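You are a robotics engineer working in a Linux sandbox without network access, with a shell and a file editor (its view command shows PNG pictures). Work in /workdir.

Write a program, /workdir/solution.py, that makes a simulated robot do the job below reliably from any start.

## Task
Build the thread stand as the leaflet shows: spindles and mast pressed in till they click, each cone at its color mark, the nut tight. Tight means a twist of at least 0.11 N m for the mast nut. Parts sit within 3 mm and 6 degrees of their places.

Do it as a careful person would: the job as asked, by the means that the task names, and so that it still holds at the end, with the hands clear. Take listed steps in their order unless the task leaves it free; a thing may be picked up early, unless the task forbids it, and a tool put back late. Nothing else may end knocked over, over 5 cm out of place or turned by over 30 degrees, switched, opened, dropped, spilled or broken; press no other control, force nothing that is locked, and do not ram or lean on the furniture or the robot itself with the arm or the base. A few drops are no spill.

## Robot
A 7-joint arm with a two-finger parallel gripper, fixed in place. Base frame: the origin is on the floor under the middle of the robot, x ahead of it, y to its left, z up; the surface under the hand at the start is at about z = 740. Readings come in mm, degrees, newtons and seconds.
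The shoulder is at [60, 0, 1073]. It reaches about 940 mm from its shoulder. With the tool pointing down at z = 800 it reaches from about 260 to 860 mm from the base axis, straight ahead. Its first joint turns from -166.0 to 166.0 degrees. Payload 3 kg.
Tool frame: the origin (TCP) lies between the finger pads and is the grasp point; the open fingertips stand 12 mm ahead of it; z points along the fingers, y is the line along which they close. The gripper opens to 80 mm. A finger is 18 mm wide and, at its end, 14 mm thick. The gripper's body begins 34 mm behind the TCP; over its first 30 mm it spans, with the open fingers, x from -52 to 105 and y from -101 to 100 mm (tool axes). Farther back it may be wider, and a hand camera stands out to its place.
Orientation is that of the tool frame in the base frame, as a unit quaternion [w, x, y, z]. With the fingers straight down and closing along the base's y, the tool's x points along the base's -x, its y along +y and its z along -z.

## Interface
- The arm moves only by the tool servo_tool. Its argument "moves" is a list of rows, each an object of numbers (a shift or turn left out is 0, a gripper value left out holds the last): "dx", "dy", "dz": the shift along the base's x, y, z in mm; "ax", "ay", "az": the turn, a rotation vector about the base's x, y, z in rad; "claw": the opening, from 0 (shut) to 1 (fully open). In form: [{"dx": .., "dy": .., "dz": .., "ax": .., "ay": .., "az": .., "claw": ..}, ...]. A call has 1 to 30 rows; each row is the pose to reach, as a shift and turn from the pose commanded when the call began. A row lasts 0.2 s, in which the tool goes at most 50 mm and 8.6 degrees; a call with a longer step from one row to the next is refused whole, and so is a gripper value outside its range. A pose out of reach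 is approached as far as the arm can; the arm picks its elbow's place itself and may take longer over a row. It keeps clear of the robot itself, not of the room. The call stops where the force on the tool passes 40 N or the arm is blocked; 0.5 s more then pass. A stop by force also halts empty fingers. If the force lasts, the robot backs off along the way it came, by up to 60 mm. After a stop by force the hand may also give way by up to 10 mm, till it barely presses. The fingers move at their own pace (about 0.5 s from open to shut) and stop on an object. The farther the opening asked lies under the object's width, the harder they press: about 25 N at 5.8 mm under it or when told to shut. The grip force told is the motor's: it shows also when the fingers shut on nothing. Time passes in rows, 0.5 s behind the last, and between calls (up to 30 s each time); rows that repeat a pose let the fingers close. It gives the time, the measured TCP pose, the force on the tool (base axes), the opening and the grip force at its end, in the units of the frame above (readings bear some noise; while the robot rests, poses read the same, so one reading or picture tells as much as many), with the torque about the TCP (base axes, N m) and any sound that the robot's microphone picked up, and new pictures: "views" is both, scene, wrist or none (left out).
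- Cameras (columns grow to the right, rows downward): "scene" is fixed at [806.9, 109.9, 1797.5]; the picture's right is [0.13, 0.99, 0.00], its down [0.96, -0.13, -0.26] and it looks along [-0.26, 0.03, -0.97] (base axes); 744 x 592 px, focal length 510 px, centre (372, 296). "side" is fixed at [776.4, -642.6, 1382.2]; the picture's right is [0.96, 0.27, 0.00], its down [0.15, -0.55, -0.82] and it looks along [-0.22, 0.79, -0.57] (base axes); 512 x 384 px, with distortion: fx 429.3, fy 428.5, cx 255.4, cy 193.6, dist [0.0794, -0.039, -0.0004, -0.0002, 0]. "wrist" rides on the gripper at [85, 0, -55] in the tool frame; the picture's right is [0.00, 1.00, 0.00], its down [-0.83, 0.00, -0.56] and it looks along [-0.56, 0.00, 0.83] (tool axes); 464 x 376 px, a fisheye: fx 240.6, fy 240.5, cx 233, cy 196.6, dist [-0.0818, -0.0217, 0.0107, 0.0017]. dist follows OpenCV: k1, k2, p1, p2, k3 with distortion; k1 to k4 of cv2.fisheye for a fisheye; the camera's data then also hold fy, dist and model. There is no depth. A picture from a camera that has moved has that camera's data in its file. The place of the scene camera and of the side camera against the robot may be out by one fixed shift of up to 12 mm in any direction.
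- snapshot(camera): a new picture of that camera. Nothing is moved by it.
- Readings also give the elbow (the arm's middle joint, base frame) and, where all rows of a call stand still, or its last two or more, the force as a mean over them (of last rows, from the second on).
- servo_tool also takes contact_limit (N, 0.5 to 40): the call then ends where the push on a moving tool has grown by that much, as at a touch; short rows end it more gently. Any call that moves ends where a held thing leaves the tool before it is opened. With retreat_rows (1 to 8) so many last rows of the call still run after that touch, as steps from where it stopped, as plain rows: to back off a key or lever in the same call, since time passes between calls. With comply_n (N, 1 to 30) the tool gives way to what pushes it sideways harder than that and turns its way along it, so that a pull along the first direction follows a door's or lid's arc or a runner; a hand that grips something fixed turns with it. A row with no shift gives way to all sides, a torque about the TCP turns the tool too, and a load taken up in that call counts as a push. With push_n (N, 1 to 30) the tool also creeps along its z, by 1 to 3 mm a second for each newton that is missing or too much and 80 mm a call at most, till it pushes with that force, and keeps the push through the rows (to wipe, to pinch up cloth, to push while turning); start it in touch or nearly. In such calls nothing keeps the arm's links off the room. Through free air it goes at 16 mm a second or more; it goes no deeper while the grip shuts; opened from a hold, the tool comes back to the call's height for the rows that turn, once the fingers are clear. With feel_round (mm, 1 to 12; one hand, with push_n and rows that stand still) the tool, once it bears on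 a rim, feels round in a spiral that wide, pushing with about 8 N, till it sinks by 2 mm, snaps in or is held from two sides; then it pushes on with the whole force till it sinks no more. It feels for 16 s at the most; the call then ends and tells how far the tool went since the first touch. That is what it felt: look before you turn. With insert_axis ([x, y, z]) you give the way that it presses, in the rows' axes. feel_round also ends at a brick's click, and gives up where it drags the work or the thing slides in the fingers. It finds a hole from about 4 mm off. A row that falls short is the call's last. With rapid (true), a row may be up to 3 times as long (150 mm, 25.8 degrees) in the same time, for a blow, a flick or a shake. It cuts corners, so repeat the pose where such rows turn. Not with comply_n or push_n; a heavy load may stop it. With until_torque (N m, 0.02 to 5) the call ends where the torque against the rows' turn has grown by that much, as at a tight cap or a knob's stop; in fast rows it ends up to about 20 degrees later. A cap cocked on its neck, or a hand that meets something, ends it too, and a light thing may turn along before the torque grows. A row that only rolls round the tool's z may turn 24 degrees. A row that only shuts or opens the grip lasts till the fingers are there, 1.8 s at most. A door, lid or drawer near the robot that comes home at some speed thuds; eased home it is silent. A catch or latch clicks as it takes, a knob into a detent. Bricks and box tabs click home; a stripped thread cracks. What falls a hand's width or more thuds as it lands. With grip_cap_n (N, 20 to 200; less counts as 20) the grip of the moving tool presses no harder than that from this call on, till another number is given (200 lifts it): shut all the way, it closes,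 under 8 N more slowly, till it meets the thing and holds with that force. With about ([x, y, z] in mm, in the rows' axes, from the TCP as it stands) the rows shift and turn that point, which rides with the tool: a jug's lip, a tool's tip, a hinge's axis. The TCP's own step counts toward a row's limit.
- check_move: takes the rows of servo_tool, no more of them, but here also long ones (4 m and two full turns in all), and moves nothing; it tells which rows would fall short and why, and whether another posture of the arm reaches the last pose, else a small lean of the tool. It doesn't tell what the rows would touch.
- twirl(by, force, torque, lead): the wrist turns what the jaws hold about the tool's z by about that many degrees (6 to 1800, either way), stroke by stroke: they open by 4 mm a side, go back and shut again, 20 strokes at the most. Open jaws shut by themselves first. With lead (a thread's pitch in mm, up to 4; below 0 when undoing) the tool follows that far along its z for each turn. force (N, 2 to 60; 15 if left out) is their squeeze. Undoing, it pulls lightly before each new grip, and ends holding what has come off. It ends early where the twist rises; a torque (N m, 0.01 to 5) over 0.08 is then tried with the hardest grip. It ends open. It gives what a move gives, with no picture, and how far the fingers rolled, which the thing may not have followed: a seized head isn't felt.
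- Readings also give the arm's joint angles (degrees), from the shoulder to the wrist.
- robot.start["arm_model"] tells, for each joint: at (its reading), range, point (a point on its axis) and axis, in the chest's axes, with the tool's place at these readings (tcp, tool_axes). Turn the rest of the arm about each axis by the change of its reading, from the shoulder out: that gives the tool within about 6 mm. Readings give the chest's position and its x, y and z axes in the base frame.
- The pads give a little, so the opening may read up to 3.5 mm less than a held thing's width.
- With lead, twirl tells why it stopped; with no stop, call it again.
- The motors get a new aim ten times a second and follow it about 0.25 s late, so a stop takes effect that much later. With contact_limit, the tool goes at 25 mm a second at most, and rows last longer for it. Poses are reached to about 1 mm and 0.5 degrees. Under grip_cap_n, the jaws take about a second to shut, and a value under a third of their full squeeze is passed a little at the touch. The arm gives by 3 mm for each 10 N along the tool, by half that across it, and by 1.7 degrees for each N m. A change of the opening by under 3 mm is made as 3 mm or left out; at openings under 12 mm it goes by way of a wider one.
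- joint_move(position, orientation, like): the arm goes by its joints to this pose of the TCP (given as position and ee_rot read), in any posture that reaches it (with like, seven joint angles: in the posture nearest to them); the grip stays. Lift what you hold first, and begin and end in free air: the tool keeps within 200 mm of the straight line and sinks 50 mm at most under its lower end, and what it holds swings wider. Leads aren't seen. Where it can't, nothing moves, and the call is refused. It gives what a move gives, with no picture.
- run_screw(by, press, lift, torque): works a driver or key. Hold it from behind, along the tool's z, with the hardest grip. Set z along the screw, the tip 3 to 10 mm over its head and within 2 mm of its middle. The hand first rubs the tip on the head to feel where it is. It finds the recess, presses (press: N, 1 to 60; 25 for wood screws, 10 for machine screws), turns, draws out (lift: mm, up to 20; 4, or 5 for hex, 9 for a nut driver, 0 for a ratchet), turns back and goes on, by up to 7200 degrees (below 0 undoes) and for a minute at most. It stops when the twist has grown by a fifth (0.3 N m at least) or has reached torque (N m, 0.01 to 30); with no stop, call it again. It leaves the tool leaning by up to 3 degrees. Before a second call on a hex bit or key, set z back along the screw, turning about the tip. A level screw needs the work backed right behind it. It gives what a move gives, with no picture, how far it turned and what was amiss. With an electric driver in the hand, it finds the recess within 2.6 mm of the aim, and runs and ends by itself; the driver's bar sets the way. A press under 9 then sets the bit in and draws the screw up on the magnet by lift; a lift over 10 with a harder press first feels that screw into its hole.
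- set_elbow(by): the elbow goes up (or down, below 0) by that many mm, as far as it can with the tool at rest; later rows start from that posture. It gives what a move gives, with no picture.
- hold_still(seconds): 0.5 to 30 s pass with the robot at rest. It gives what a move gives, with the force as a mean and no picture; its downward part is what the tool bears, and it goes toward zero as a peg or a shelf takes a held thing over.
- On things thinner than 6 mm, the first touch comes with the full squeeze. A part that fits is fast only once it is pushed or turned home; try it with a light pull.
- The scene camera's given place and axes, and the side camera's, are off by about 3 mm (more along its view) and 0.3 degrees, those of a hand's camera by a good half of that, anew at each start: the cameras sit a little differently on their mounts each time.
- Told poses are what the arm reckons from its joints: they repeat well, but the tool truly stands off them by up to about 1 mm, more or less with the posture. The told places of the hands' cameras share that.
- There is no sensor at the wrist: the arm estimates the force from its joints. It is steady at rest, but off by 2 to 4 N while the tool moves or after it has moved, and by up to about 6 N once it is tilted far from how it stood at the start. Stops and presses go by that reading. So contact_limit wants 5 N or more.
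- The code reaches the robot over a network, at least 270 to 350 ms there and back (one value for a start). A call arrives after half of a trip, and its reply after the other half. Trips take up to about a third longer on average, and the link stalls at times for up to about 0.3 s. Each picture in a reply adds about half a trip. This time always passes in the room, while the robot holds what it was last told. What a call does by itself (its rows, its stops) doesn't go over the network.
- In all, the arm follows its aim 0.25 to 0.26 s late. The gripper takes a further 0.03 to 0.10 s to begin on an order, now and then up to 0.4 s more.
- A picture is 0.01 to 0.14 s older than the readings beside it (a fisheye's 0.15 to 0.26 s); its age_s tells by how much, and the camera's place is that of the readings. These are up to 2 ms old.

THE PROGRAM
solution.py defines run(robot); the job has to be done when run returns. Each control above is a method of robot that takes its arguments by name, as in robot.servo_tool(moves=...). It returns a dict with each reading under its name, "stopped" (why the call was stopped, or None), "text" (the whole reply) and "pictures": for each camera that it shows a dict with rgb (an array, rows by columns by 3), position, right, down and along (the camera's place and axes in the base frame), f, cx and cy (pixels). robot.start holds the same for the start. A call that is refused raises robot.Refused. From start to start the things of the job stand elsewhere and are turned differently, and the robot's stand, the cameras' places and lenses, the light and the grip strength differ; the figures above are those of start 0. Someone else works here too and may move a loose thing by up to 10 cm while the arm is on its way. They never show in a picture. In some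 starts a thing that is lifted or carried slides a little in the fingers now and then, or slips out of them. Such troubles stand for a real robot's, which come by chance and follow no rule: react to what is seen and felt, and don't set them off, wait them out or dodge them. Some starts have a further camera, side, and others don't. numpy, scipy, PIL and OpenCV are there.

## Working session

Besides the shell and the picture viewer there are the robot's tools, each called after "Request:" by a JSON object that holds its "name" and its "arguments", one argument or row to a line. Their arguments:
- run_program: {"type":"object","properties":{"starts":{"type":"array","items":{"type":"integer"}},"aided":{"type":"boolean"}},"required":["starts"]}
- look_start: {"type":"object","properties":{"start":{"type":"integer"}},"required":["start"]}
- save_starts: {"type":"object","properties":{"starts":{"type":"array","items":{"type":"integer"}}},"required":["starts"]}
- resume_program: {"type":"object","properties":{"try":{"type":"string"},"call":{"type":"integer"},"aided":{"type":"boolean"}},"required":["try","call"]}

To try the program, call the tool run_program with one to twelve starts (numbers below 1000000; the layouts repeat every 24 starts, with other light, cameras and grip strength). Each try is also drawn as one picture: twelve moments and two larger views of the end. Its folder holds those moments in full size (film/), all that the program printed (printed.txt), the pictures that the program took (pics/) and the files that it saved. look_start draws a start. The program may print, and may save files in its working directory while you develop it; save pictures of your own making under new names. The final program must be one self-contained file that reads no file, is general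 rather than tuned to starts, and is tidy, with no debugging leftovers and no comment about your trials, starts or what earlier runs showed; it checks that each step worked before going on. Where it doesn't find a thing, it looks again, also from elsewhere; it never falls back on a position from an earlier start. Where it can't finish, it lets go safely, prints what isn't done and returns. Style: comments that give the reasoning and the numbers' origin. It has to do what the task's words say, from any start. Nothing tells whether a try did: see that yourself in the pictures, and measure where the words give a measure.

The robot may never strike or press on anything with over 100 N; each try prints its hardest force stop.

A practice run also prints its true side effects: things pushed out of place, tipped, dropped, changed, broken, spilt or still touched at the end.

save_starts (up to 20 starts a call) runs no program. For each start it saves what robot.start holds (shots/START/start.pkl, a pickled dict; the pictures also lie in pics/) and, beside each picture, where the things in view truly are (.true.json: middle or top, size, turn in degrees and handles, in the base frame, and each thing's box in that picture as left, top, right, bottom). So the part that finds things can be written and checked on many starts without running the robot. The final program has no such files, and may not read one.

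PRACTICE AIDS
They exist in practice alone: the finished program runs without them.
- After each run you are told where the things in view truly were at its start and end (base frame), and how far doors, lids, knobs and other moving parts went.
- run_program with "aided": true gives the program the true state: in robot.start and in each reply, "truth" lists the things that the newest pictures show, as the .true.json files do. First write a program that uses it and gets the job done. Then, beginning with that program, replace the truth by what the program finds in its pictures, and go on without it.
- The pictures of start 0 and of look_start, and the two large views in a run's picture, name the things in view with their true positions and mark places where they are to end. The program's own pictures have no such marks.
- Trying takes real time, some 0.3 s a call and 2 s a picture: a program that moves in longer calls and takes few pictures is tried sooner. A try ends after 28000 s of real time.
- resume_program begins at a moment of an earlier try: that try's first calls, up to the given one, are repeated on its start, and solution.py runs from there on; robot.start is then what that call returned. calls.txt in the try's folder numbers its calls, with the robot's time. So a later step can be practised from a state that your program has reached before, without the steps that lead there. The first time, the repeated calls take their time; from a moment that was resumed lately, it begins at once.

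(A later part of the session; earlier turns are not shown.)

```bash
cd /workdir; python3 -c "
import pickle, json, glob
for s in range(0,20):
    d=pickle.load(open(f'shots/{s}/start.pkl','rb'))
    print(s, d['position'], d['ee_rot'], d['chest position'], d['joint angles'])
    th={}
    for f in glob.glob(f'shots/{s}/pics/*.true.json'):
        for t in json.load(open(f))['things']:
            th[(t['name'],tuple(t['centre']))]=t
    if s<3:
      for k,t in sorted(th.items()): print('   ',{a:b for a,b in t.items() if a!='box'})
    else:
      print('   ',sorted(set(k[0] for k in th)))
"

```

```text
0 [445.2, 216.0, 1092.7] [0.0, 0.0, 1.0, 0.0] [0.1, 0.2, 1073.2] [29.3, -19.2, 0.0, 136.0, 0.0, 63.3, 29.3]
    {'name': 'blue thread cone', 'centre': [923.0, 51.0, 802.0], 'size': [55.0, 52.0, 106.0], 'yaw': 125.0, 'tilt': 0, 'foot_top_z': [749.0, 855.0]}
    {'name': 'cone holder', 'centre': [283.0, 195.0, 754.0], 'size': [32.0, 32.0, 38.0], 'yaw': -44.0, 'tilt': 97, 'foot_top_z': [730.0, 777.0]}
    {'name': 'cone holder', 'centre': [379.0, 215.0, 768.0], 'size': [32.0, 32.0, 38.0], 'yaw': 179.0, 'tilt': 0, 'foot_top_z': [749.0, 787.0]}
    {'name': 'cone holder', 'centre': [439.0, 132.0, 768.0], 'size': [32.0, 32.0, 38.0], 'yaw': 9.0, 'tilt': 0, 'foot_top_z': [749.0, 787.0]}
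    {'name': 'cone holder', 'centre': [613.0, 12.0, 768.0], 'size': [32.0, 32.0, 38.0], 'yaw': -10.0, 'tilt': 0, 'foot_top_z': [749.0, 787.0]}
    {'name': 'foam pad', 'centre': [272.0, 445.0, 753.0], 'size': [52.0, 49.0, 9.0], 'yaw': -148.0, 'tilt': 0, 'foot_top_z': [749.0, 758.0]}
    {'name': 'foam pad', 'centre': [339.0, 378.0, 753.0], 'size': [52.0, 49.0, 9.0], 'yaw': -155.0, 'tilt': 0, 'foot_top_z': [749.0, 758.0]}
    {'name': 'foam pad', 'centre': [370.0, 483.0, 753.0], 'size': [52.0, 49.0, 9.0], 'yaw': -49.0, 'tilt': 0, 'foot_top_z': [749.0, 758.0]}
    {'name': 'foam pad', 'centre': [467.0, 351.0, 753.0], 'size': [52.0, 49.0, 9.0], 'yaw': 126.0, 'tilt': 0, 'foot_top_z': [749.0, 758.0]}
    {'name': 'green thread cone', 'centre': [800.0, 72.0, 802.0], 'size': [55.0, 52.0, 106.0], 'yaw': -45.0, 'tilt': 0, 'foot_top_z': [749.0, 855.0]}
    {'name': 'red thread cone', 'centre': [726.0, -2.0, 802.0], 'size': [55.0, 52.0, 106.0], 'yaw': -45.0, 'tilt': 0, 'foot_top_z': [749.0, 855.0]}
    {'name': 'spindle', 'centre': [394.0, 542.0, 794.0], 'size': [8.0, 8.0, 91.0], 'yaw': -45.0, 'tilt': 0, 'foot_top_z': [749.0, 840.0]}
    {'name': 'spindle', 'centre': [422.0, 514.0, 794.0], 'size': [8.0, 8.0, 91.0], 'yaw': -45.0, 'tilt': 0, 'foot_top_z': [749.0, 840.0]}
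    {'name': 'spindle', 'centre': [450.0, 486.0, 794.0], 'size': [8.0, 8.0, 91.0], 'yaw': -45.0, 'tilt': 0, 'foot_top_z': [749.0, 840.0]}
    {'name': 'thread guide bar', 'centre': [673.0, 277.0, 765.0], 'size': [260.0, 22.0, 8.0], 'yaw': -45.0, 'tilt': 0, 'foot_top_z': [761.0, 769.0]}
    {'name': 'yellow thread cone', 'centre': [806.0, -137.0, 802.0], 'size': [55.0, 52.0, 106.0], 'yaw': -66.0, 'tilt': 0, 'foot_top_z': [749.0, 855.0]}
1 [218.5, 441.4, 1072.7] [0.0, 0.0, 1.0, 0.0] [0.0, -0.2, 1072.9] [67.5, -13.3, 2.6, 133.2, 0.7, 60.1, 69.7]
    {'name': 'blue thread cone', 'centre': [775.0, 545.0, 802.0], 'size': [55.0, 52.0, 106.0], 'yaw': -118.0, 'tilt': 0, 'foot_top_z': [749.0, 855.0]}
    {'name': 'cone holder', 'centre': [312.0, 306.0, 768.0], 'size': [32.0, 32.0, 38.0], 'yaw': 78.0, 'tilt': 0, 'foot_top_z': [749.0, 787.0]}
    {'name': 'cone holder', 'centre': [407.0, 236.0, 754.0], 'size': [32.0, 32.0, 38.0], 'yaw': -159.0, 'tilt': 97, 'foot_top_z': [730.0, 777.0]}
    {'name': 'cone holder', 'centre': [547.0, 318.0, 768.0], 'size': [32.0, 32.0, 38.0], 'yaw': 34.0, 'tilt': 0, 'foot_top_z': [749.0, 787.0]}
    {'name': 'cone holder', 'centre': [619.0, 270.0, 763.0], 'size': [32.0, 32.0, 38.0], 'yaw': -27.0, 'tilt': 21, 'foot_top_z': [738.0, 788.0]}
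    {'name': 'foam pad', 'centre': [34.0, 619.0, 751.0], 'size': [52.0, 49.0, 9.0], 'yaw': 0.0, 'tilt': 14, 'foot_top_z': [740.0, 761.0]}
    {'name': 'foam pad', 'centre': [35.0, 339.0, 753.0], 'size': [52.0, 49.0, 9.0], 'yaw': 109.0, 'tilt': 0, 'foot_top_z': [749.0, 758.0]}
    {'name': 'foam pad', 'centre': [128.0, 507.0, 753.0], 'size': [52.0, 49.0, 9.0], 'yaw': 100.0, 'tilt': 0, 'foot_top_z': [749.0, 758.0]}
    {'name': 'foam pad', 'centre': [156.0, 387.0, 753.0], 'size': [52.0, 49.0, 9.0], 'yaw': 39.0, 'tilt': 0, 'foot_top_z': [749.0, 758.0]}
    {'name': 'green thread cone', 'centre': [615.0, 517.0, 802.0], 'size': [55.0, 52.0, 106.0], 'yaw': 0.0, 'tilt': 0, 'foot_top_z': [749.0, 855.0]}
    {'name': 'red thread cone', 'centre': [615.0, 412.0, 802.0], 'size': [55.0, 52.0, 106.0], 'yaw': 0.0, 'tilt': 0, 'foot_top_z': [749.0, 855.0]}
    {'name': 'spindle', 'centre': [-5.0, 562.0, 794.0], 'size': [8.0, 8.0, 91.0], 'yaw': 0.0, 'tilt': 0, 'foot_top_z': [749.0, 840.0]}
    {'name': 'spindle', 'centre': [35.0, 562.0, 794.0], 'size': [8.0, 8.0, 91.0], 'yaw': 0.0, 'tilt': 0, 'foot_top_z': [749.0, 840.0]}
    {'name': 'spindle', 'centre': [75.0, 562.0, 794.0], 'size': [8.0, 8.0, 91.0], 'yaw': 0.0, 'tilt': 0, 'foot_top_z': [749.0, 840.0]}
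    {'name': 'thread guide bar', 'centre': [380.0, 572.0, 765.0], 'size': [260.0, 22.0, 8.0], 'yaw': 0.0, 'tilt': 0, 'foot_top_z': [761.0, 769.0]}
    {'name': 'yellow thread cone', 'centre': [771.0, 344.0, 802.0], 'size': [55.0, 52.0, 106.0], 'yaw': -24.0, 'tilt': 0, 'foot_top_z': [749.0, 855.0]}
2 [526.1, 83.8, 1006.2] [0.0, 0.0, 1.0, 0.0] [0.1, -0.1, 1073.1] [10.1, -7.8, 0.1, 137.9, 0.0, 49.9, 10.2]
    {'name': 'blue thread cone', 'centre': [858.0, 129.0, 802.0], 'size': [55.0, 52.0, 106.0], 'yaw': 15.0, 'tilt': 0, 'foot_top_z': [749.0, 855.0]}
    {'name': 'cone holder', 'centre': [212.0, 479.0, 768.0], 'size': [32.0, 32.0, 38.0], 'yaw': -73.0, 'tilt': 0, 'foot_top_z': [749.0, 787.0]}
    {'name': 'cone holder', 'centre': [328.0, 341.0, 768.0], 'size': [32.0, 32.0, 38.0], 'yaw': -68.0, 'tilt': 0, 'foot_top_z': [749.0, 787.0]}
    {'name': 'cone holder', 'centre': [332.0, 220.0, 754.0], 'size': [32.0, 32.0, 38.0], 'yaw': 139.0, 'tilt': 97, 'foot_top_z': [730.0, 777.0]}
    {'name': 'cone holder', 'centre': [585.0, 115.0, 768.0], 'size': [32.0, 32.0, 38.0], 'yaw': 10.0, 'tilt': 0, 'foot_top_z': [749.0, 787.0]}
    {'name': 'foam pad', 'centre': [138.0, 536.0, 753.0], 'size': [52.0, 49.0, 9.0], 'yaw': 101.0, 'tilt': 20, 'foot_top_z': [737.0, 770.0]}
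    {'name': 'foam pad', 'centre': [278.0, 411.0, 753.0], 'size': [52.0, 49.0, 9.0], 'yaw': -104.0, 'tilt': 0, 'foot_top_z': [749.0, 758.0]}
    {'name': 'foam pad', 'centre': [291.0, 610.0, 753.0], 'size': [52.0, 49.0, 9.0], 'yaw': -45.0, 'tilt': 0, 'foot_top_z': [749.0, 758.0]}
    {'name': 'foam pad', 'centre': [379.0, 516.0, 753.0], 'size': [52.0, 49.0, 9.0], 'yaw': 96.0, 'tilt': 0, 'foot_top_z': [749.0, 758.0]}
    {'name': 'green thread cone', 'centre': [730.0, 214.0, 802.0], 'size': [55.0, 52.0, 106.0], 'yaw': -45.0, 'tilt': 0, 'foot_top_z': [749.0, 855.0]}
    {'name': 'red thread cone', 'centre': [655.0, 139.0, 802.0], 'size': [55.0, 52.0, 106.0], 'yaw': -45.0, 'tilt': 0, 'foot_top_z': [749.0, 855.0]}
    {'name': 'spindle', 'centre': [323.0, 684.0, 794.0], 'size': [8.0, 8.0, 91.0], 'yaw': -45.0, 'tilt': 0, 'foot_top_z': [749.0, 840.0]}
    {'name': 'spindle', 'centre': [351.0, 655.0, 794.0], 'size': [8.0, 8.0, 91.0], 'yaw': -45.0, 'tilt': 0, 'foot_top_z': [749.0, 840.0]}
    {'name': 'spindle', 'centre': [380.0, 627.0, 794.0], 'size': [8.0, 8.0, 91.0], 'yaw': -45.0, 'tilt': 0, 'foot_top_z': [749.0, 840.0]}
    {'name': 'thread guide bar', 'centre': [602.0, 419.0, 765.0], 'size': [260.0, 22.0, 8.0], 'yaw': -45.0, 'tilt': 0, 'foot_top_z': [761.0, 769.0]}
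    {'name': 'yellow thread cone', 'centre': [745.0, 62.0, 802.0], 'size': [55.0, 52.0, 106.0], 'yaw': 164.0, 'tilt': 0, 'foot_top_z': [749.0, 855.0]}
3 [378.0, 412.4, 1030.0] [-0.001, 0.0, 1.0, -0.001] [0.3, 0.1, 1073.2] [51.7, -1.9, 0.6, 127.2, 0.0, 54.9, 52.4]
    ['blue thread cone', 'cone holder', 'foam pad', 'green thread cone', 'red thread cone', 'spindle', 'thread guide bar', 'yellow thread cone']
4 [235.2, 438.2, 1086.6] [0.0, 0.0, 1.0, 0.001] [-0.0, 0.0, 1072.9] [65.7, -13.7, 2.4, 131.4, 0.7, 62.1, 67.6]
    ['blue thread cone', 'cone holder', 'foam pad', 'green thread cone', 'red thread cone', 'spindle', 'thread guide bar', 'yellow thread cone']
5 [430.6, -79.9, 999.9] [0.0, 0.0, 1.0, 0.0] [-0.0, -0.0, 1072.9] [-10.8, -24.1, -1.4, 154.8, -0.7, 49.3, -11.5]
    ['blue thread cone', 'cone holder', 'foam pad', 'green thread cone', 'red thread cone', 'spindle', 'thread guide bar', 'yellow thread cone']
6 [385.7, 294.4, 1002.9] [0.0, 0.0, 1.0, 0.0] [-0.3, 0.2, 1073.1] [41.6, -13.4, 0.4, 144.4, 0.1, 49.0, 42.0]
    ['blue thread cone', 'cone holder', 'foam pad', 'green thread cone', 'red thread cone', 'spindle', 'thread guide bar', 'yellow thread cone']
7 [364.8, 354.5, 1063.6] [-0.001, 0.0, 1.0, 0.0] [-0.0, 0.2, 1073.0] [49.1, -13.1, 0.2, 134.4, 0.1, 58.7, 49.3]
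    ['blue thread cone', 'cone holder', 'foam pad', 'green thread cone', 'red thread cone', 'spindle', 'thread guide bar', 'yellow thread cone']
8 [495.0, 211.3, 1047.3] [0.0, -0.001, 1.0, -0.001] [0.0, -0.0, 1072.9] [25.9, -9.3, 0.0, 132.9, 0.0, 56.5, 25.9]
    ['blue thread cone', 'cone holder', 'foam pad', 'green thread cone', 'red thread cone', 'spindle', 'thread guide bar', 'yellow thread cone']
9 [444.3, 72.8, 1046.3] [-0.001, 0.0, 1.0, -0.001] [0.1, 0.2, 1072.9] [9.0, -25.9, 1.7, 148.9, 0.8, 57.1, 10.1]
    ['blue thread cone', 'cone holder', 'foam pad', 'green thread cone', 'red thread cone', 'spindle', 'thread guide bar', 'yellow thread cone']
10 [356.6, 431.6, 1079.2] [0.0, 0.0, 1.0, 0.0] [-0.1, -0.1, 1073.0] [54.6, -4.4, 1.0, 122.5, 0.1, 61.9, 55.5]
    ['blue thread cone', 'cone holder', 'foam pad', 'green thread cone', 'red thread cone', 'spindle', 'thread guide bar', 'yellow thread cone']
11 [249.8, 379.8, 1038.6] [0.0, 0.001, 1.0, 0.0] [-0.0, 0.0, 1072.9] [62.4, -19.0, 1.0, 144.1, 0.4, 54.9, 63.2]
    ['blue thread cone', 'cone holder', 'foam pad', 'green thread cone', 'red thread cone', 'spindle', 'thread guide bar', 'yellow thread cone']
12 [381.5, 409.9, 1008.4] [0.0, 0.0, 1.0, 0.0] [-0.1, 0.1, 1072.8] [51.6, -0.3, 0.3, 128.7, 0.0, 51.6, 51.9]
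    ['blue thread cone', 'cone holder', 'foam pad', 'green thread cone', 'red thread cone', 'spindle', 'thread guide bar', 'yellow thread cone']
13 [413.8, 253.2, 1003.3] [0.0, 0.0, 1.0, 0.0] [-0.1, -0.1, 1073.2] [35.1, -14.1, 0.5, 145.1, 0.2, 49.1, 35.5]
    ['blue thread cone', 'cone holder', 'foam pad', 'green thread cone', 'red thread cone', 'spindle', 'thread guide bar', 'yellow thread cone']
14 [510.8, 195.1, 1046.8] [-0.001, -0.001, 1.0, -0.001] [-0.1, 0.2, 1073.0] [23.3, -8.0, 0.1, 131.5, 0.0, 56.6, 23.3]
    ['blue thread cone', 'cone holder', 'foam pad', 'green thread cone', 'red thread cone', 'spindle', 'thread guide bar', 'yellow thread cone']
15 [447.3, -97.3, 1088.2] [-0.001, 0.0, 1.0, 0.0] [0.0, -0.0, 1072.9] [-12.2, -26.9, -1.7, 143.2, -0.9, 63.7, -13.4]
    ['blue thread cone', 'cone holder', 'foam pad', 'green thread cone', 'red thread cone', 'spindle', 'thread guide bar', 'yellow thread cone']
16 [469.3, -123.3, 1012.7] [0.0, 0.0, 1.0, 0.0] [-0.1, 0.0, 1072.8] [5.6, -17.6, -22.2, 145.6, -8.4, 51.1, -10.3]
    ['blue thread cone', 'cone holder', 'foam pad', 'green thread cone', 'red thread cone', 'spindle', 'thread guide bar', 'yellow thread cone']
17 [111.0, 398.9, 1019.5] [0.0, 0.0, 1.0, 0.0] [0.2, 0.0, 1073.0] [76.9, -21.7, 5.8, 149.5, 2.7, 52.2, 80.6]
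    ['blue thread cone', 'cone holder', 'foam pad', 'green thread cone', 'red thread cone', 'spindle', 'thread guide bar', 'yellow thread cone']
18 [257.6, 446.6, 1073.3] [0.0, 0.0, 1.0, 0.0] [-0.0, 0.1, 1073.0] [65.8, -10.1, 0.3, 129.8, 0.0, 60.3, 66.1]
    ['blue thread cone', 'cone holder', 'foam pad', 'green thread cone', 'red thread cone', 'spindle', 'thread guide bar', 'yellow thread cone']
19 [435.6, 315.6, 994.7] [0.001, -0.001, 1.0, 0.0] [0.1, 0.2, 1073.0] [39.7, -4.0, 0.3, 135.5, 0.0, 48.5, 39.9]
    ['blue thread cone', 'cone holder', 'foam pad', 'green thread cone', 'red thread cone', 'spindle', 'thread guide bar', 'yellow thread cone']
```

```bash
cd /workdir; cat > lay.py <<'E'
import pickle, json, glob, numpy as np,sys
def things(s):
    th={}
    for f in glob.glob(f'shots/{s}/pics/*.true.json'):
        for t in json.load(open(f))['things']:
            th[(t['name'],tuple(t['centre']))]=t
    return list(th.values())
if __name__=='__main__':
  for s in range(0,40):
    th=things(s)
    bar=[t for t in th if t['name']=='thread guide bar']
    if not bar: print(s,'no bar',[t['name'] for t in th]); continue
    bar=bar[0]; a=np.radians(bar['yaw']); R=np.array([[np.cos(a),-np.sin(a)],[np.sin(a),np.cos(a)]]); o=np.array(bar['centre'][:2])
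    sh=R.T@(np.array([60,0])-o)
    print(s,'bar',bar['centre'],bar['yaw'],'shoulder in bar frame',sh.round(), len(th), 'maxreach', max(int(np.hypot(t['centre'][0]-60,t['centre'][1])) for t in th), 'minreach', min(int(np.hypot(t['centre'][0]-60,t['centre'][1])) for t in th))
    if s>=24 and s>26: continue
    for nm in ('holder','pad','thread cone','spindle'):
        print('    ',nm,[(*(R.T@(np.array(t['centre'][:2])-o)).round().astype(int).tolist(),)+((f"T{t['tilt']}",int(t['centre'][2])) if t['tilt'] else ()) for t in sorted(th,key=lambda t:t['name']) if nm in t['name']])
E
python3 lay.py
```

```text
0 bar [673.0, 277.0, 765.0] -45.0 shoulder in bar frame [-238. -629.] 16 maxreach 864 minreach 296
     holder [(-164, -252), (-218, -334, 'T97', 754), (-63, -268), (145, -230)]
     pad [(-360, -69), (-198, -93), (-402, -165), (-308, -165)]
     thread cone [(337, 17), (235, -55), (235, -160), (387, -199)]
     spindle [(-385, -10), (-345, -10), (-305, -10)]
1 bar [380.0, 572.0, 765.0] 0.0 shoulder in bar frame [-320. -572.] 16 maxreach 899 minreach 339
     holder [(27, -336, 'T97', 754), (239, -302, 'T21', 763), (-68, -266), (167, -254)]
     pad [(-346, 47, 'T14', 751), (-252, -65), (-345, -233), (-224, -185)]
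     thread cone [(395, -27), (235, -55), (235, -160), (391, -228)]
     spindle [(-385, -10), (-345, -10), (-305, -10)]
2 bar [602.0, 419.0, 765.0] -45.0 shoulder in bar frame [ -87. -680.] 16 maxreach 808 minreach 349
     holder [(-139, -249), (-318, -233), (-50, -332, 'T97', 754), (203, -227)]
     pad [(-355, -85), (-226, -89), (-411, -245, 'T20', 753), (-223, -235)]
     thread cone [(386, -24), (235, -54), (235, -161), (354, -151)]
     spindle [(-385, -10), (-344, -11), (-304, -10)]
3 bar [673.0, 277.0, 765.0] -45.0 shoulder in bar frame [-238. -629.] 16 maxreach 862 minreach 348
     holder [(-56, -281), (107, -334, 'T97', 754), (-263, -281), (89, -222)]
     pad [(-310, -194), (-285, -67), (-412, -233, 'T21', 753), (-224, -156)]
     thread cone [(373, -21), (235, -55), (235, -160), (389, -141)]
     spindle [(-385, -10), (-345, -10), (-305, -10)]
4 bar [709.0, 313.0, 765.0] -45.0 shoulder in bar frame [-238. -680.] 16 maxreach 864 minreach 404
     holder [(-18, -274), (-214, -276), (-154, -274), (141, -257)]
     pad [(-315, -274), (-200, -90), (-316, -179), (-297, -59)]
     thread cone [(370, -66), (235, -56), (235, -161), (388, -148)]
     spindle [(-385, -11), (-344, -11), (-305, -11)]
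5 bar [673.0, 206.0, 765.0] -45.0 shoulder in bar frame [-288. -579.] 16 maxreach 870 minreach 278
     holder [(-4, -333, 'T97', 754), (-210, -303), (-276, -301), (105, -239)]
     pad [(-383, -72), (-279, 47, 'T15', 751), (-340, -194), (-202, -226)]
     thread cone [(374, -13), (235, -55), (235, -160), (396, -184)]
     spindle [(-385, -9), (-345, -10), (-305, -10)]
6 bar [280.0, 772.0, 765.0] 0.0 shoulder in bar frame [-220. -772.] 16 maxreach 878 minreach 447
     holder [(-186, -302, 'T20', 763), (-120, -336, 'T97', 754), (103, -273), (171, -221)]
     pad [(-258, -243), (-294, -144), (-412, -121, 'T20', 753), (-213, -154)]
     thread cone [(367, -118), (235, -55), (235, -160), (394, -230)]
     spindle [(-385, -10), (-345, -10), (-305, -10)]
7 bar [380.0, 622.0, 765.0] 0.0 shoulder in bar frame [-320. -622.] 16 maxreach 895 minreach 356
     holder [(-274, -268), (158, -279), (-89, -304, 'T20', 763), (326, -243)]
     pad [(-346, 48, 'T14', 750), (-244, -82), (-351, -206), (-64, -225)]
     thread cone [(364, -44), (235, -55), (235, -160), (335, -160)]
     spindle [(-385, -10), (-345, -10), (-305, -10)]
8 bar [602.0, 419.0, 765.0] -45.0 shoulder in bar frame [ -87. -680.] 16 maxreach 817 minreach 421
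     holder [(-180, -269), (-363, -246), (-37, -243), (185, -258)]
     pad [(-382, -140), (-269, -144), (-290, -303, 'T12', 750), (-299, -217)]
     thread cone [(345, 14), (235, -54), (235, -161), (336, -100)]
     spindle [(-385, -10), (-344, -11), (-304, -10)]
9 bar [638.0, 242.0, 765.0] -45.0 shoulder in bar frame [-238. -580.] 16 maxreach 794 minreach 315
     holder [(-204, -247), (264, -299, 'T23', 764), (-7, -305), (122, -236)]
     pad [(-378, -55), (-197, -159), (-114, -289, 'T19', 753), (-271, -124)]
     thread cone [(375, -74), (235, -55), (235, -161), (373, -209)]
     spindle [(-385, -10), (-345, -10), (-305, -11)]
10 bar [380.0, 572.0, 765.0] 0.0 shoulder in bar frame [-320. -572.] 16 maxreach 873 minreach 272
     holder [(-179, -304), (-275, -303, 'T19', 763), (274, -261), (62, -223)]
     pad [(-324, -55), (-263, -128), (-361, -255), (-248, -226)]
     thread cone [(380, -49), (235, -55), (235, -160), (363, -179)]
     spindle [(-385, -10), (-345, -10), (-305, -10)]
11 bar [380.0, 622.0, 765.0] 0.0 shoulder in bar frame [-320. -622.] 16 maxreach 866 minreach 321
     holder [(-328, -301, 'T21', 763), (-122, -305, 'T19', 763), (168, -306, 'T19', 763), (66, -221)]
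     pad [(-373, -92), (-218, -82), (-332, 47, 'T14', 751), (-233, -222)]
     thread cone [(353, -76), (235, -55), (235, -160), (376, -225)]
     spindle [(-385, -10), (-345, -10), (-305, -10)]
12 bar [330.0, 622.0, 765.0] 0.0 shoulder in bar frame [-270. -622.] 16 maxreach 871 minreach 337
     holder [(-29, -277), (172, -275), (-135, -273), (82, -242)]
     pad [(-332, -263), (-296, -122), (-209, -290, 'T18', 752), (-215, -177)]
     thread cone [(347, -6), (235, -55), (235, -160), (378, -215)]
     spindle [(-385, -10), (-345, -10), (-305, -10)]
13 bar [709.0, 313.0, 765.0] -45.0 shoulder in bar frame [-238. -680.] 16 maxreach 890 minreach 381
     holder [(-88, -329, 'T97', 754), (-308, -282), (170, -281), (105, -240)]
     pad [(-342, 50, 'T13', 750), (-269, -86), (-148, -252), (-292, -197)]
     thread cone [(372, -31), (235, -56), (235, -161), (384, -214)]
     spindle [(-385, -11), (-344, -11), (-305, -11)]
14 bar [638.0, 242.0, 765.0] -45.0 shoulder in bar frame [-238. -580.] 16 maxreach 780 minreach 296
     holder [(-129, -304, 'T21', 763), (-215, -279), (302, -303, 'T19', 763), (267, -236)]
     pad [(-395, -182), (-36, -214), (-324, -287, 'T21', 753), (-268, -121)]
     thread cone [(366, -84), (235, -55), (235, -161), (355, -212)]
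     spindle [(-385, -10), (-345, -10), (-305, -11)]
15 bar [572.0, -280.0, 765.0] -90.0 shoulder in bar frame [-280. -512.] 16 maxreach 766 minreach 263
     holder [(-376, -262), (66, -304, 'T19', 763), (-266, -249), (105, -240)]
     pad [(-346, -137), (-34, -221), (-184, -243), (-263, -101)]
     thread cone [(352, -79), (235, -55), (235, -160), (386, -208)]
     spindle [(-385, -10), (-345, -10), (-305, -10)]
16 bar [673.0, 277.0, 765.0] -45.0 shoulder in bar frame [-238. -629.] 16 maxreach 868 minreach 362
     holder [(16, -242), (-234, -248), (-84, -301, 'T22', 763), (135, -252)]
     pad [(-391, -122), (-292, 59, 'T11', 749), (-309, -269), (-191, -119)]
     thread cone [(362, -1), (235, -55), (235, -160), (369, -208)]
     spindle [(-385, -10), (-345, -10), (-305, -10)]
17 bar [380.0, 672.0, 765.0] 0.0 shoulder in bar frame [-320. -672.] 16 maxreach 906 minreach 418
     holder [(-60, -258), (-167, -283), (-6, -303, 'T18', 763), (323, -234)]
     pad [(-371, -72), (-205, -119), (-313, -251), (-241, -228)]
     thread cone [(358, -70), (235, -55), (235, -160), (335, -160)]
     spindle [(-385, -10), (-345, -10), (-305, -10)]
18 bar [673.0, 277.0, 765.0] -45.0 shoulder in bar frame [-238. -629.] 16 maxreach 855 minreach 326
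     holder [(-310, -247), (-208, -304, 'T18', 763), (12, -197), (270, -255)]
     pad [(-343, -170), (-270, -85), (-106, -290, 'T18', 752), (-244, -194)]
     thread cone [(344, -1), (235, -55), (235, -160), (404, -109)]
     spindle [(-385, -10), (-345, -10), (-305, -10)]
19 bar [280.0, 622.0, 765.0] 0.0 shoulder in bar frame [-220. -622.] 16 maxreach 841 minreach 291
     holder [(-273, -335, 'T97', 754), (-35, -240), (159, -302), (272, -252)]
     pad [(-122, -266), (-247, -96), (-402, -211), (-252, -190)]
     thread cone [(357, -10), (235, -55), (235, -160), (398, -145)]
     spindle [(-385, -10), (-345, -10), (-305, -10)]
20 bar [380.0, 572.0, 765.0] 0.0 shoulder in bar frame [-320. -572.] 16 maxreach 853 minreach 318
     holder [(-142, -274), (131, -302), (-24, -270), (105, -240)]
     pad [(-388, -159), (-241, -87), (-329, -254), (-226, -161)]
     thread cone [(366, -64), (235, -55), (235, -160), (341, -193)]
     spindle [(-385, -10), (-345, -10), (-305, -10)]
21 bar [330.0, 722.0, 765.0] 0.0 shoulder in bar frame [-270. -722.] 16 maxreach 906 minreach 430
     holder [(-403, -117), (-74, -243), (29, -273), (156, -223)]
     pad [(-303, -293, 'T16', 751), (-202, -153), (-174, -294, 'T16', 751), (-210, -77)]
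     thread cone [(370, -80), (235, -55), (235, -160), (353, -184)]
     spindle [(-385, -10), (-345, -10), (-305, -10)]
22 bar [673.0, 277.0, 765.0] -45.0 shoulder in bar frame [-238. -629.] 16 maxreach 836 minreach 297
     holder [(-409, -240), (-152, -247), (-234, -332, 'T97', 754), (74, -221)]
     pad [(-340, 54, 'T12', 750), (-289, -74), (-332, -244), (-223, -156)]
     thread cone [(381, -66), (235, -55), (235, -160), (394, -223)]
     spindle [(-385, -10), (-345, -10), (-305, -10)]
23 bar [673.0, 206.0, 765.0] -45.0 shoulder in bar frame [-288. -579.] 16 maxreach 851 minreach 345
     holder [(-126, -274), (204, -304), (-12, -276), (83, -259)]
     pad [(-350, -122), (-196, -213), (-378, 50, 'T13', 750), (-280, -222)]
     thread cone [(350, -15), (235, -55), (235, -160), (355, -129)]
     spindle [(-385, -9), (-345, -10), (-305, -10)]
24 bar [673.0, 277.0, 765.0] -45.0 shoulder in bar frame [-238. -629.] 16 maxreach 864 minreach 296
     holder [(-164, -252), (-218, -334, 'T97', 754), (-63, -268), (145, -230)]
     pad [(-360, -69), (-198, -93), (-402, -165), (-308, -165)]
     thread cone [(337, 17), (235, -55), (235, -160), (387, -199)]
     spindle [(-385, -10), (-345, -10), (-305, -10)]
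25 bar [380.0, 572.0, 765.0] 0.0 shoulder in bar frame [-320. -572.] 16 maxreach 899 minreach 339
     holder [(27, -336, 'T97', 754), (239, -302, 'T21', 763), (-68, -266), (167, -254)]
     pad [(-346, 47, 'T14', 751), (-252, -65), (-345, -233), (-224, -185)]
     thread cone [(395, -27), (235, -55), (235, -160), (391, -228)]
     spindle [(-385, -10), (-345, -10), (-305, -10)]
26 bar [602.0, 419.0, 765.0] -45.0 shoulder in bar frame [ -87. -680.] 16 maxreach 808 minreach 349
     holder [(-139, -249), (-318, -233), (-50, -332, 'T97', 754), (203, -227)]
     pad [(-355, -85), (-226, -89), (-411, -245, 'T20', 753), (-223, -235)]
     thread cone [(386, -24), (235, -54), (235, -161), (354, -151)]
     spindle [(-385, -10), (-344, -11), (-304, -10)]
27 bar [673.0, 277.0, 765.0] -45.0 shoulder in bar frame [-238. -629.] 16 maxreach 862 minreach 348
28 bar [709.0, 313.0, 765.0] -45.0 shoulder in bar frame [-238. -680.] 16 maxreach 864 minreach 404
29 bar [673.0, 206.0, 765.0] -45.0 shoulder in bar frame [-288. -579.] 16 maxreach 870 minreach 278
30 bar [280.0, 772.0, 765.0] 0.0 shoulder in bar frame [-220. -772.] 16 maxreach 878 minreach 447
31 bar [380.0, 622.0, 765.0] 0.0 shoulder in bar frame [-320. -622.] 16 maxreach 895 minreach 356
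32 bar [602.0, 419.0, 765.0] -45.0 shoulder in bar frame [ -87. -680.] 16 maxreach 817 minreach 421
33 bar [638.0, 242.0, 765.0] -45.0 shoulder in bar frame [-238. -580.] 16 maxreach 794 minreach 315
34 bar [380.0, 572.0, 765.0] 0.0 shoulder in bar frame [-320. -572.] 16 maxreach 873 minreach 272
35 bar [380.0, 622.0, 765.0] 0.0 shoulder in bar frame [-320. -622.] 16 maxreach 866 minreach 321
36 bar [330.0, 622.0, 765.0] 0.0 shoulder in bar frame [-270. -622.] 16 maxreach 871 minreach 337
37 bar [709.0, 313.0, 765.0] -45.0 shoulder in bar frame [-238. -680.] 16 maxreach 890 minreach 381
38 bar [638.0, 242.0, 765.0] -45.0 shoulder in bar frame [-238. -580.] 16 maxreach 780 minreach 296
39 bar [572.0, -280.0, 765.0] -90.0 shoulder in bar frame [-280. -512.] 16 maxreach 766 minreach 263
```

```bash
cd /workdir; cat > lib0.py <<'E'
import numpy as np, cv2, pickle
from scipy.spatial.transform import Rotation as Rot
def quatR(q): return Rot.from_quat([q[1],q[2],q[3],q[0]]).as_matrix()
def down(head, tilt=0.0):
    h=np.radians(head); f=np.array([np.cos(h),np.sin(h),0]); z=np.array([0,0,-1.]); x=-f; y=np.cross(z,x)
    R=np.c_[x,y,z]
    return Rot.from_rotvec(-np.radians(tilt)*y).as_matrix()@R
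class Arm:
    def __init__(s,robot):
        s.r=robot; s.last=robot.start; s.p=np.array(robot.start['position']); s.R=quatR(robot.start['ee_rot']); s.n=0
    def go(s,p,R=None,claw=None,step=40,views=None,hold=0,**kw):
        p=np.array(p,float); R=s.R if R is None else R
        d=p-s.p; rv=Rot.from_matrix(R@s.R.T).as_rotvec()
        n=max(1,int(np.ceil(max(np.linalg.norm(d)/step,np.linalg.norm(rv)/np.radians(8)))))
        if n>27:
            s.go(s.p+d/2,Rot.from_rotvec(rv/2).as_matrix()@s.R,claw,step); return s.go(p,R,claw,step,views,hold,**kw)
        rows=[]
        for i in list(range(1,n+1))+[n]*hold:
            t=i/n; row=dict(zip(('dx','dy','dz','ax','ay','az'),map(float,np.r_[d*t,rv*t])))
            if claw is not None: row['claw']=claw/80
            rows.append(row)
        if views: kw['views']=views
        s.last=s.r.servo_tool(moves=rows,**kw); s.p=p; s.R=R
        print('go',p.round(1),'->',s.last['text'].replace('\n',' | '))
        return s.last
    def snap(s,name,cam='wrist'):
        r=s.r.snapshot(camera=cam); pic=r['pictures'][cam]
        pickle.dump((pic,{k:v for k,v in r.items() if k!='pictures'}),open(name+'.pkl','wb'))
        cv2.imwrite(name+'.png',pic['rgb'][...,::-1]); return pic
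E
cat lib0.py > solution.py; cat >> solution.py <<'E'
def run(robot):
    a=Arm(robot)
    print(robot.start.get('truth'))
    o=np.array([673,277,0.]); c=np.sqrt(.5); ex=np.array([c,-c,0]); ey=np.array([c,c,0])
    B=lambda x,y,z:o+x*ex+y*ey+np.array([0,0,z])
    print(down(45,20))
    k=0
    for z,y in ((1000,30),(930,-20),(870,-60)):
        for x in (-130,-30,70,170):
            a.go(B(x,y,z),down(45,20),hold=2); a.snap(f'leaf{k}'); k+=1
    a.go(B(0,-100,950),down(45),hold=2); a.snap('top0')
    a.go(B(0,-150,860),down(45),hold=2); a.snap('top1')
    a.go(B(0,-200,830),down(45,20),hold=2); a.snap('top2')
    a.go(B(-240,-60,900),down(45),hold=2); a.snap('rack0')
    a.go(B(-240,-90,830),down(45,20),hold=2); a.snap('rack1')
    a.go(B(-340,-70,830),down(45,20),hold=2); a.snap('rack2')
E
```

```text
(no output)
```

Request:
{"name": "run_program", "arguments": {
  "starts": [0],
  "aided": true
}}

```text
start 0: the program ran to its end; ended at 45 s after 36 calls; force stops 0; side effects: none; picture: runs/003_start0/film.png
truly, at the start (base frame, mm): foam pad middle [370.0, 483.0, 753.0], turned -49.0 degrees; cone holder middle [379.0, 215.0, 768.0], turned 179.0 degrees; yellow thread cone middle [806.0, -137.0, 802.0], turned -66.0 degrees; foam pad middle [467.0, 351.0, 753.0], turned 126.0 degrees; cone holder middle [283.0, 195.0, 754.0], turned -44.0 degrees; green thread cone middle [800.0, 72.0, 802.0], turned -45.0 degrees; foam pad middle [272.0, 445.0, 753.0], turned -148.0 degrees; cone holder middle [439.0, 132.0, 768.0], turned 9.0 degrees; red thread cone middle [726.0, -2.0, 802.0], turned -45.0 degrees; foam pad middle [339.0, 378.0, 753.0], turned -155.0 degrees; cone holder middle [613.0, 12.0, 768.0], turned -10.0 degrees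; blue thread cone middle [923.0, 51.0, 802.0], turned 125.0 degrees; thread guide bar middle [673.0, 277.0, 765.0], turned -45.0 degrees; spindle middle [394.0, 542.0, 794.0], turned -45.0 degrees; spindle middle [422.0, 514.0, 794.0], turned -45.0 degrees; spindle middle [450.0, 486.0, 794.0], turned -45.0 degrees
truly, at the end (base frame, mm): foam pad middle [370.0, 483.0, 753.0], turned -49.0 degrees; cone holder middle [379.0, 215.0, 768.0], turned 179.0 degrees; yellow thread cone middle [806.0, -137.0, 802.0], turned -66.0 degrees; foam pad middle [467.0, 351.0, 753.0], turned 126.0 degrees; cone holder middle [283.0, 195.0, 754.0], turned -44.0 degrees; green thread cone middle [800.0, 72.0, 802.0], turned -45.0 degrees; foam pad middle [272.0, 445.0, 753.0], turned -148.0 degrees; cone holder middle [439.0, 132.0, 768.0], turned 9.0 degrees; red thread cone middle [726.0, -2.0, 802.0], turned -45.0 degrees; foam pad middle [339.0, 378.0, 753.0], turned -155.0 degrees; cone holder middle [613.0, 12.0, 768.0], turned -10.0 degrees; blue thread cone middle [923.0, 51.0, 802.0], turned 125.0 degrees; thread guide bar middle [673.0, 277.0, 765.0], turned -45.0 degrees; spindle middle [394.0, 542.0, 794.0], turned -45.0 degrees; spindle middle [422.0, 514.0, 794.0], turned -45.0 degrees; spindle middle [450.0, 486.0, 794.0], turned -45.0 degrees
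 0.0], [0.0, 1.0, 0.0], [0.0, 0.0, 1.0]]
go [566.9 170.9 860. ] -> time: 34.4 | position: [567.2, 170.7, 859.7] | ee_rot: [0.0, -0.383, 0.924, 0.001] | force: [0.8, -0.6, 1.7] | mean force: [0.85, -0.69, 1.38] | torque: [0.04, 0.03, -0.05] | opening: 79.9 | finger_force: 0.0 | joint angles: [17.6, 17.6, 0.9, 130.5, -0.4, 31.9, -26.2] | elbow: [225.9, 54.1, 1349.0] | joints allow a turn about the tool's z of: [180.0, -220.0] | chest position: [0.1, 0.2, 1073.2] | chest axes: [[1.0, 0.0, 0.0], [0.0, 1.0, 0.0], [0.0, 0.0, 1.0]]
go [531.6 135.6 830. ] -> time: 36.6 | position: [531.9, 135.5, 830.3] | ee_rot: [0.159, -0.375, 0.911, 0.066] | force: [0.6, 1.0, 0.5] | mean force: [0.25, 0.34, 0.95] | torque: [-0.15, -0.02, -0.02] | opening: 79.9 | finger_force: 0.0 | joint angles: [-11.4, 18.6, 30.5, 146.3, 37.5, -0.1, -66.0] | elbow: [233.1, 7.9, 1350.0] | joints allow a turn about the tool's z of: [210.0, -230.0] | chest position: [0.1, 0.2, 1073.2] | chest axes: [[1.0, 0.0, 0.0], [0.0, 1.0, 0.0], [0.0, 0.0, 1.0]]
go [460.9 404.3 900. ] -> time: 39.9 | position: [460.3, 404.6, 900.0] | ee_rot: [0.001, -0.381, 0.925, -0.001] | force: [0.2, 0.8, 2.0] | mean force: [0.03, 1.17, 2.1] | torque: [-0.19, 0.09, 0.03] | opening: 79.9 | finger_force: 0.1 | joint angles: [44.7, 17.3, 0.6, 123.2, -0.4, 39.4, 0.8] | elbow: [181.9, 121.9, 1350.2] | joints allow a turn about the tool's z of: [150.0, -240.0] | chest position: [0.1, 0.2, 1073.2] | chest axes: [[1.0, 0.0001, 0.0], [-0.0001, 1.0, 0.0], [0.0, 0.0, 1.0]]
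go [439.7 383.1 830. ] -> time: 42.2 | position: [439.5, 382.9, 830.0] | ee_rot: [0.16, -0.375, 0.911, 0.065] | force: [0.2, -0.1, 2.0] | mean force: [0.14, -0.11, 2.13] | torque: [0.01, 0.07, 0.03] | opening: 79.9 | finger_force: 0.0 | joint angles: [45.8, 21.5, -0.8, 141.1, -2.0, -2.4, 2.3] | elbow: [194.7, 136.9, 1337.0] | joints allow a turn about the tool's z of: [170.0, -270.0] | chest position: [0.1, 0.2, 1073.2] | chest axes: [[1.0, 0.0, 0.0], [0.0, 1.0, 0.0], [0.0, 0.0, 1.0]]
go [383.1 467.9 830. ] -> time: 44.4 | position: [382.8, 468.3, 829.9] | ee_rot: [0.16, -0.375, 0.911, 0.065] | force: [0.3, 1.1, 1.6] | mean force: [0.31, 1.02, 1.31] | torque: [0.0, -0.04, -0.07] | opening: 79.9 | finger_force: 0.1 | joint angles: [67.3, 24.8, -10.9, 135.1, -0.5, 1.1, 13.8] | elbow: [154.1, 183.9, 1326.1] | joints allow a turn about the tool's z of: [160.0, -270.0] | chest position: [0.1, 0.2, 1073.2] | chest axes: [[1.0, 0.0, 0.0], [0.0, 1.0, 0.0], [0.0, 0.0, 1.0]]
```

```bash
cd /workdir; ls runs/003_start0 runs/003_start0/*/ | head -100; cat > mont.py <<'E'
import cv2, numpy as np, sys
def mont(ims,out,cols=2,s=2.0,gain=1.0):
    ims=[cv2.imread(i) if isinstance(i,str) else i for i in ims]
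    ims=[cv2.convertScaleAbs(cv2.resize(i,None,fx=s,fy=s,interpolation=cv2.INTER_CUBIC),alpha=gain) for i in ims]
    H=max(i.shape[0] for i in ims); W=max(i.shape[1] for i in ims)
    ims=[cv2.copyMakeBorder(i,0,H-i.shape[0],0,W-i.shape[1],cv2.BORDER_CONSTANT) for i in ims]
    while len(ims)%cols: ims.append(np.zeros_like(ims[0]))
    cv2.imwrite(out,np.vstack([np.hstack(ims[r:r+cols]) for r in range(0,len(ims),cols)]))
if __name__=='__main__':
    mont(sys.argv[5:],sys.argv[1],int(sys.argv[2]),float(sys.argv[3]),float(sys.argv[4]))
E
cd runs/003_start0; python3 ../../mont.py ../../v/a.png 2 2 1.4 leaf{0,1,2,3}.png;  python3 ../../mont.py ../../v/b.png 2 2 1.4 leaf{8,9,10,11}.png; python3 ../../mont.py ../../v/c.png 2 2 1.4 top{0,1,2}.png rack{0,1,2}.png
```

```text
runs/003_start0:
calls.txt
film
film.png
leaf0.pkl
leaf0.png
leaf1.pkl
leaf1.png
leaf10.pkl
leaf10.png
leaf11.pkl
leaf11.png
leaf2.pkl
leaf2.png
leaf3.pkl
leaf3.png
leaf4.pkl
leaf4.png
leaf5.pkl
leaf5.png
leaf6.pkl
leaf6.png
leaf7.pkl
leaf7.png
leaf8.pkl
leaf8.png
leaf9.pkl
leaf9.png
pics
printed.txt
rack0.pkl
rack0.png
rack1.pkl
rack1.png
rack2.pkl
rack2.png
solution.py
top0.pkl
top0.png
top1.pkl
top1.png
top2.pkl
top2.png

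runs/003_start0/film/:
00_0s.png
01_5s.png
02_5s.png
03_13s.png
04_19s.png
05_19s.png
06_25s.png
07_25s.png
08_32s.png
09_40s.png
10_40s.png
11_45s.png

runs/003_start0/pics/:
000_scene.json
000_scene.png
000_side.json
000_side.png
000_wrist.json
000_wrist.png
002_wrist.json
002_wrist.png
004_wrist.json
004_wrist.png
007_wrist.json
007_wrist.png
009_wrist.json
009_wrist.png
012_wrist.json
012_wrist.png
014_wrist.json
014_wrist.png
016_wrist.json
016_wrist.png
019_wrist.json
019_wrist.png
021_wrist.json
021_wrist.png
024_wrist.json
024_wrist.png
026_wrist.json
026_wrist.png
028_wrist.json
028_wrist.png
031_wrist.json
031_wrist.png
033_wrist.json
033_wrist.png
035_wrist.json
035_wrist.png
038_wrist.json
038_wrist.png
040_wrist.json
040_wrist.png
042_wrist.json
```

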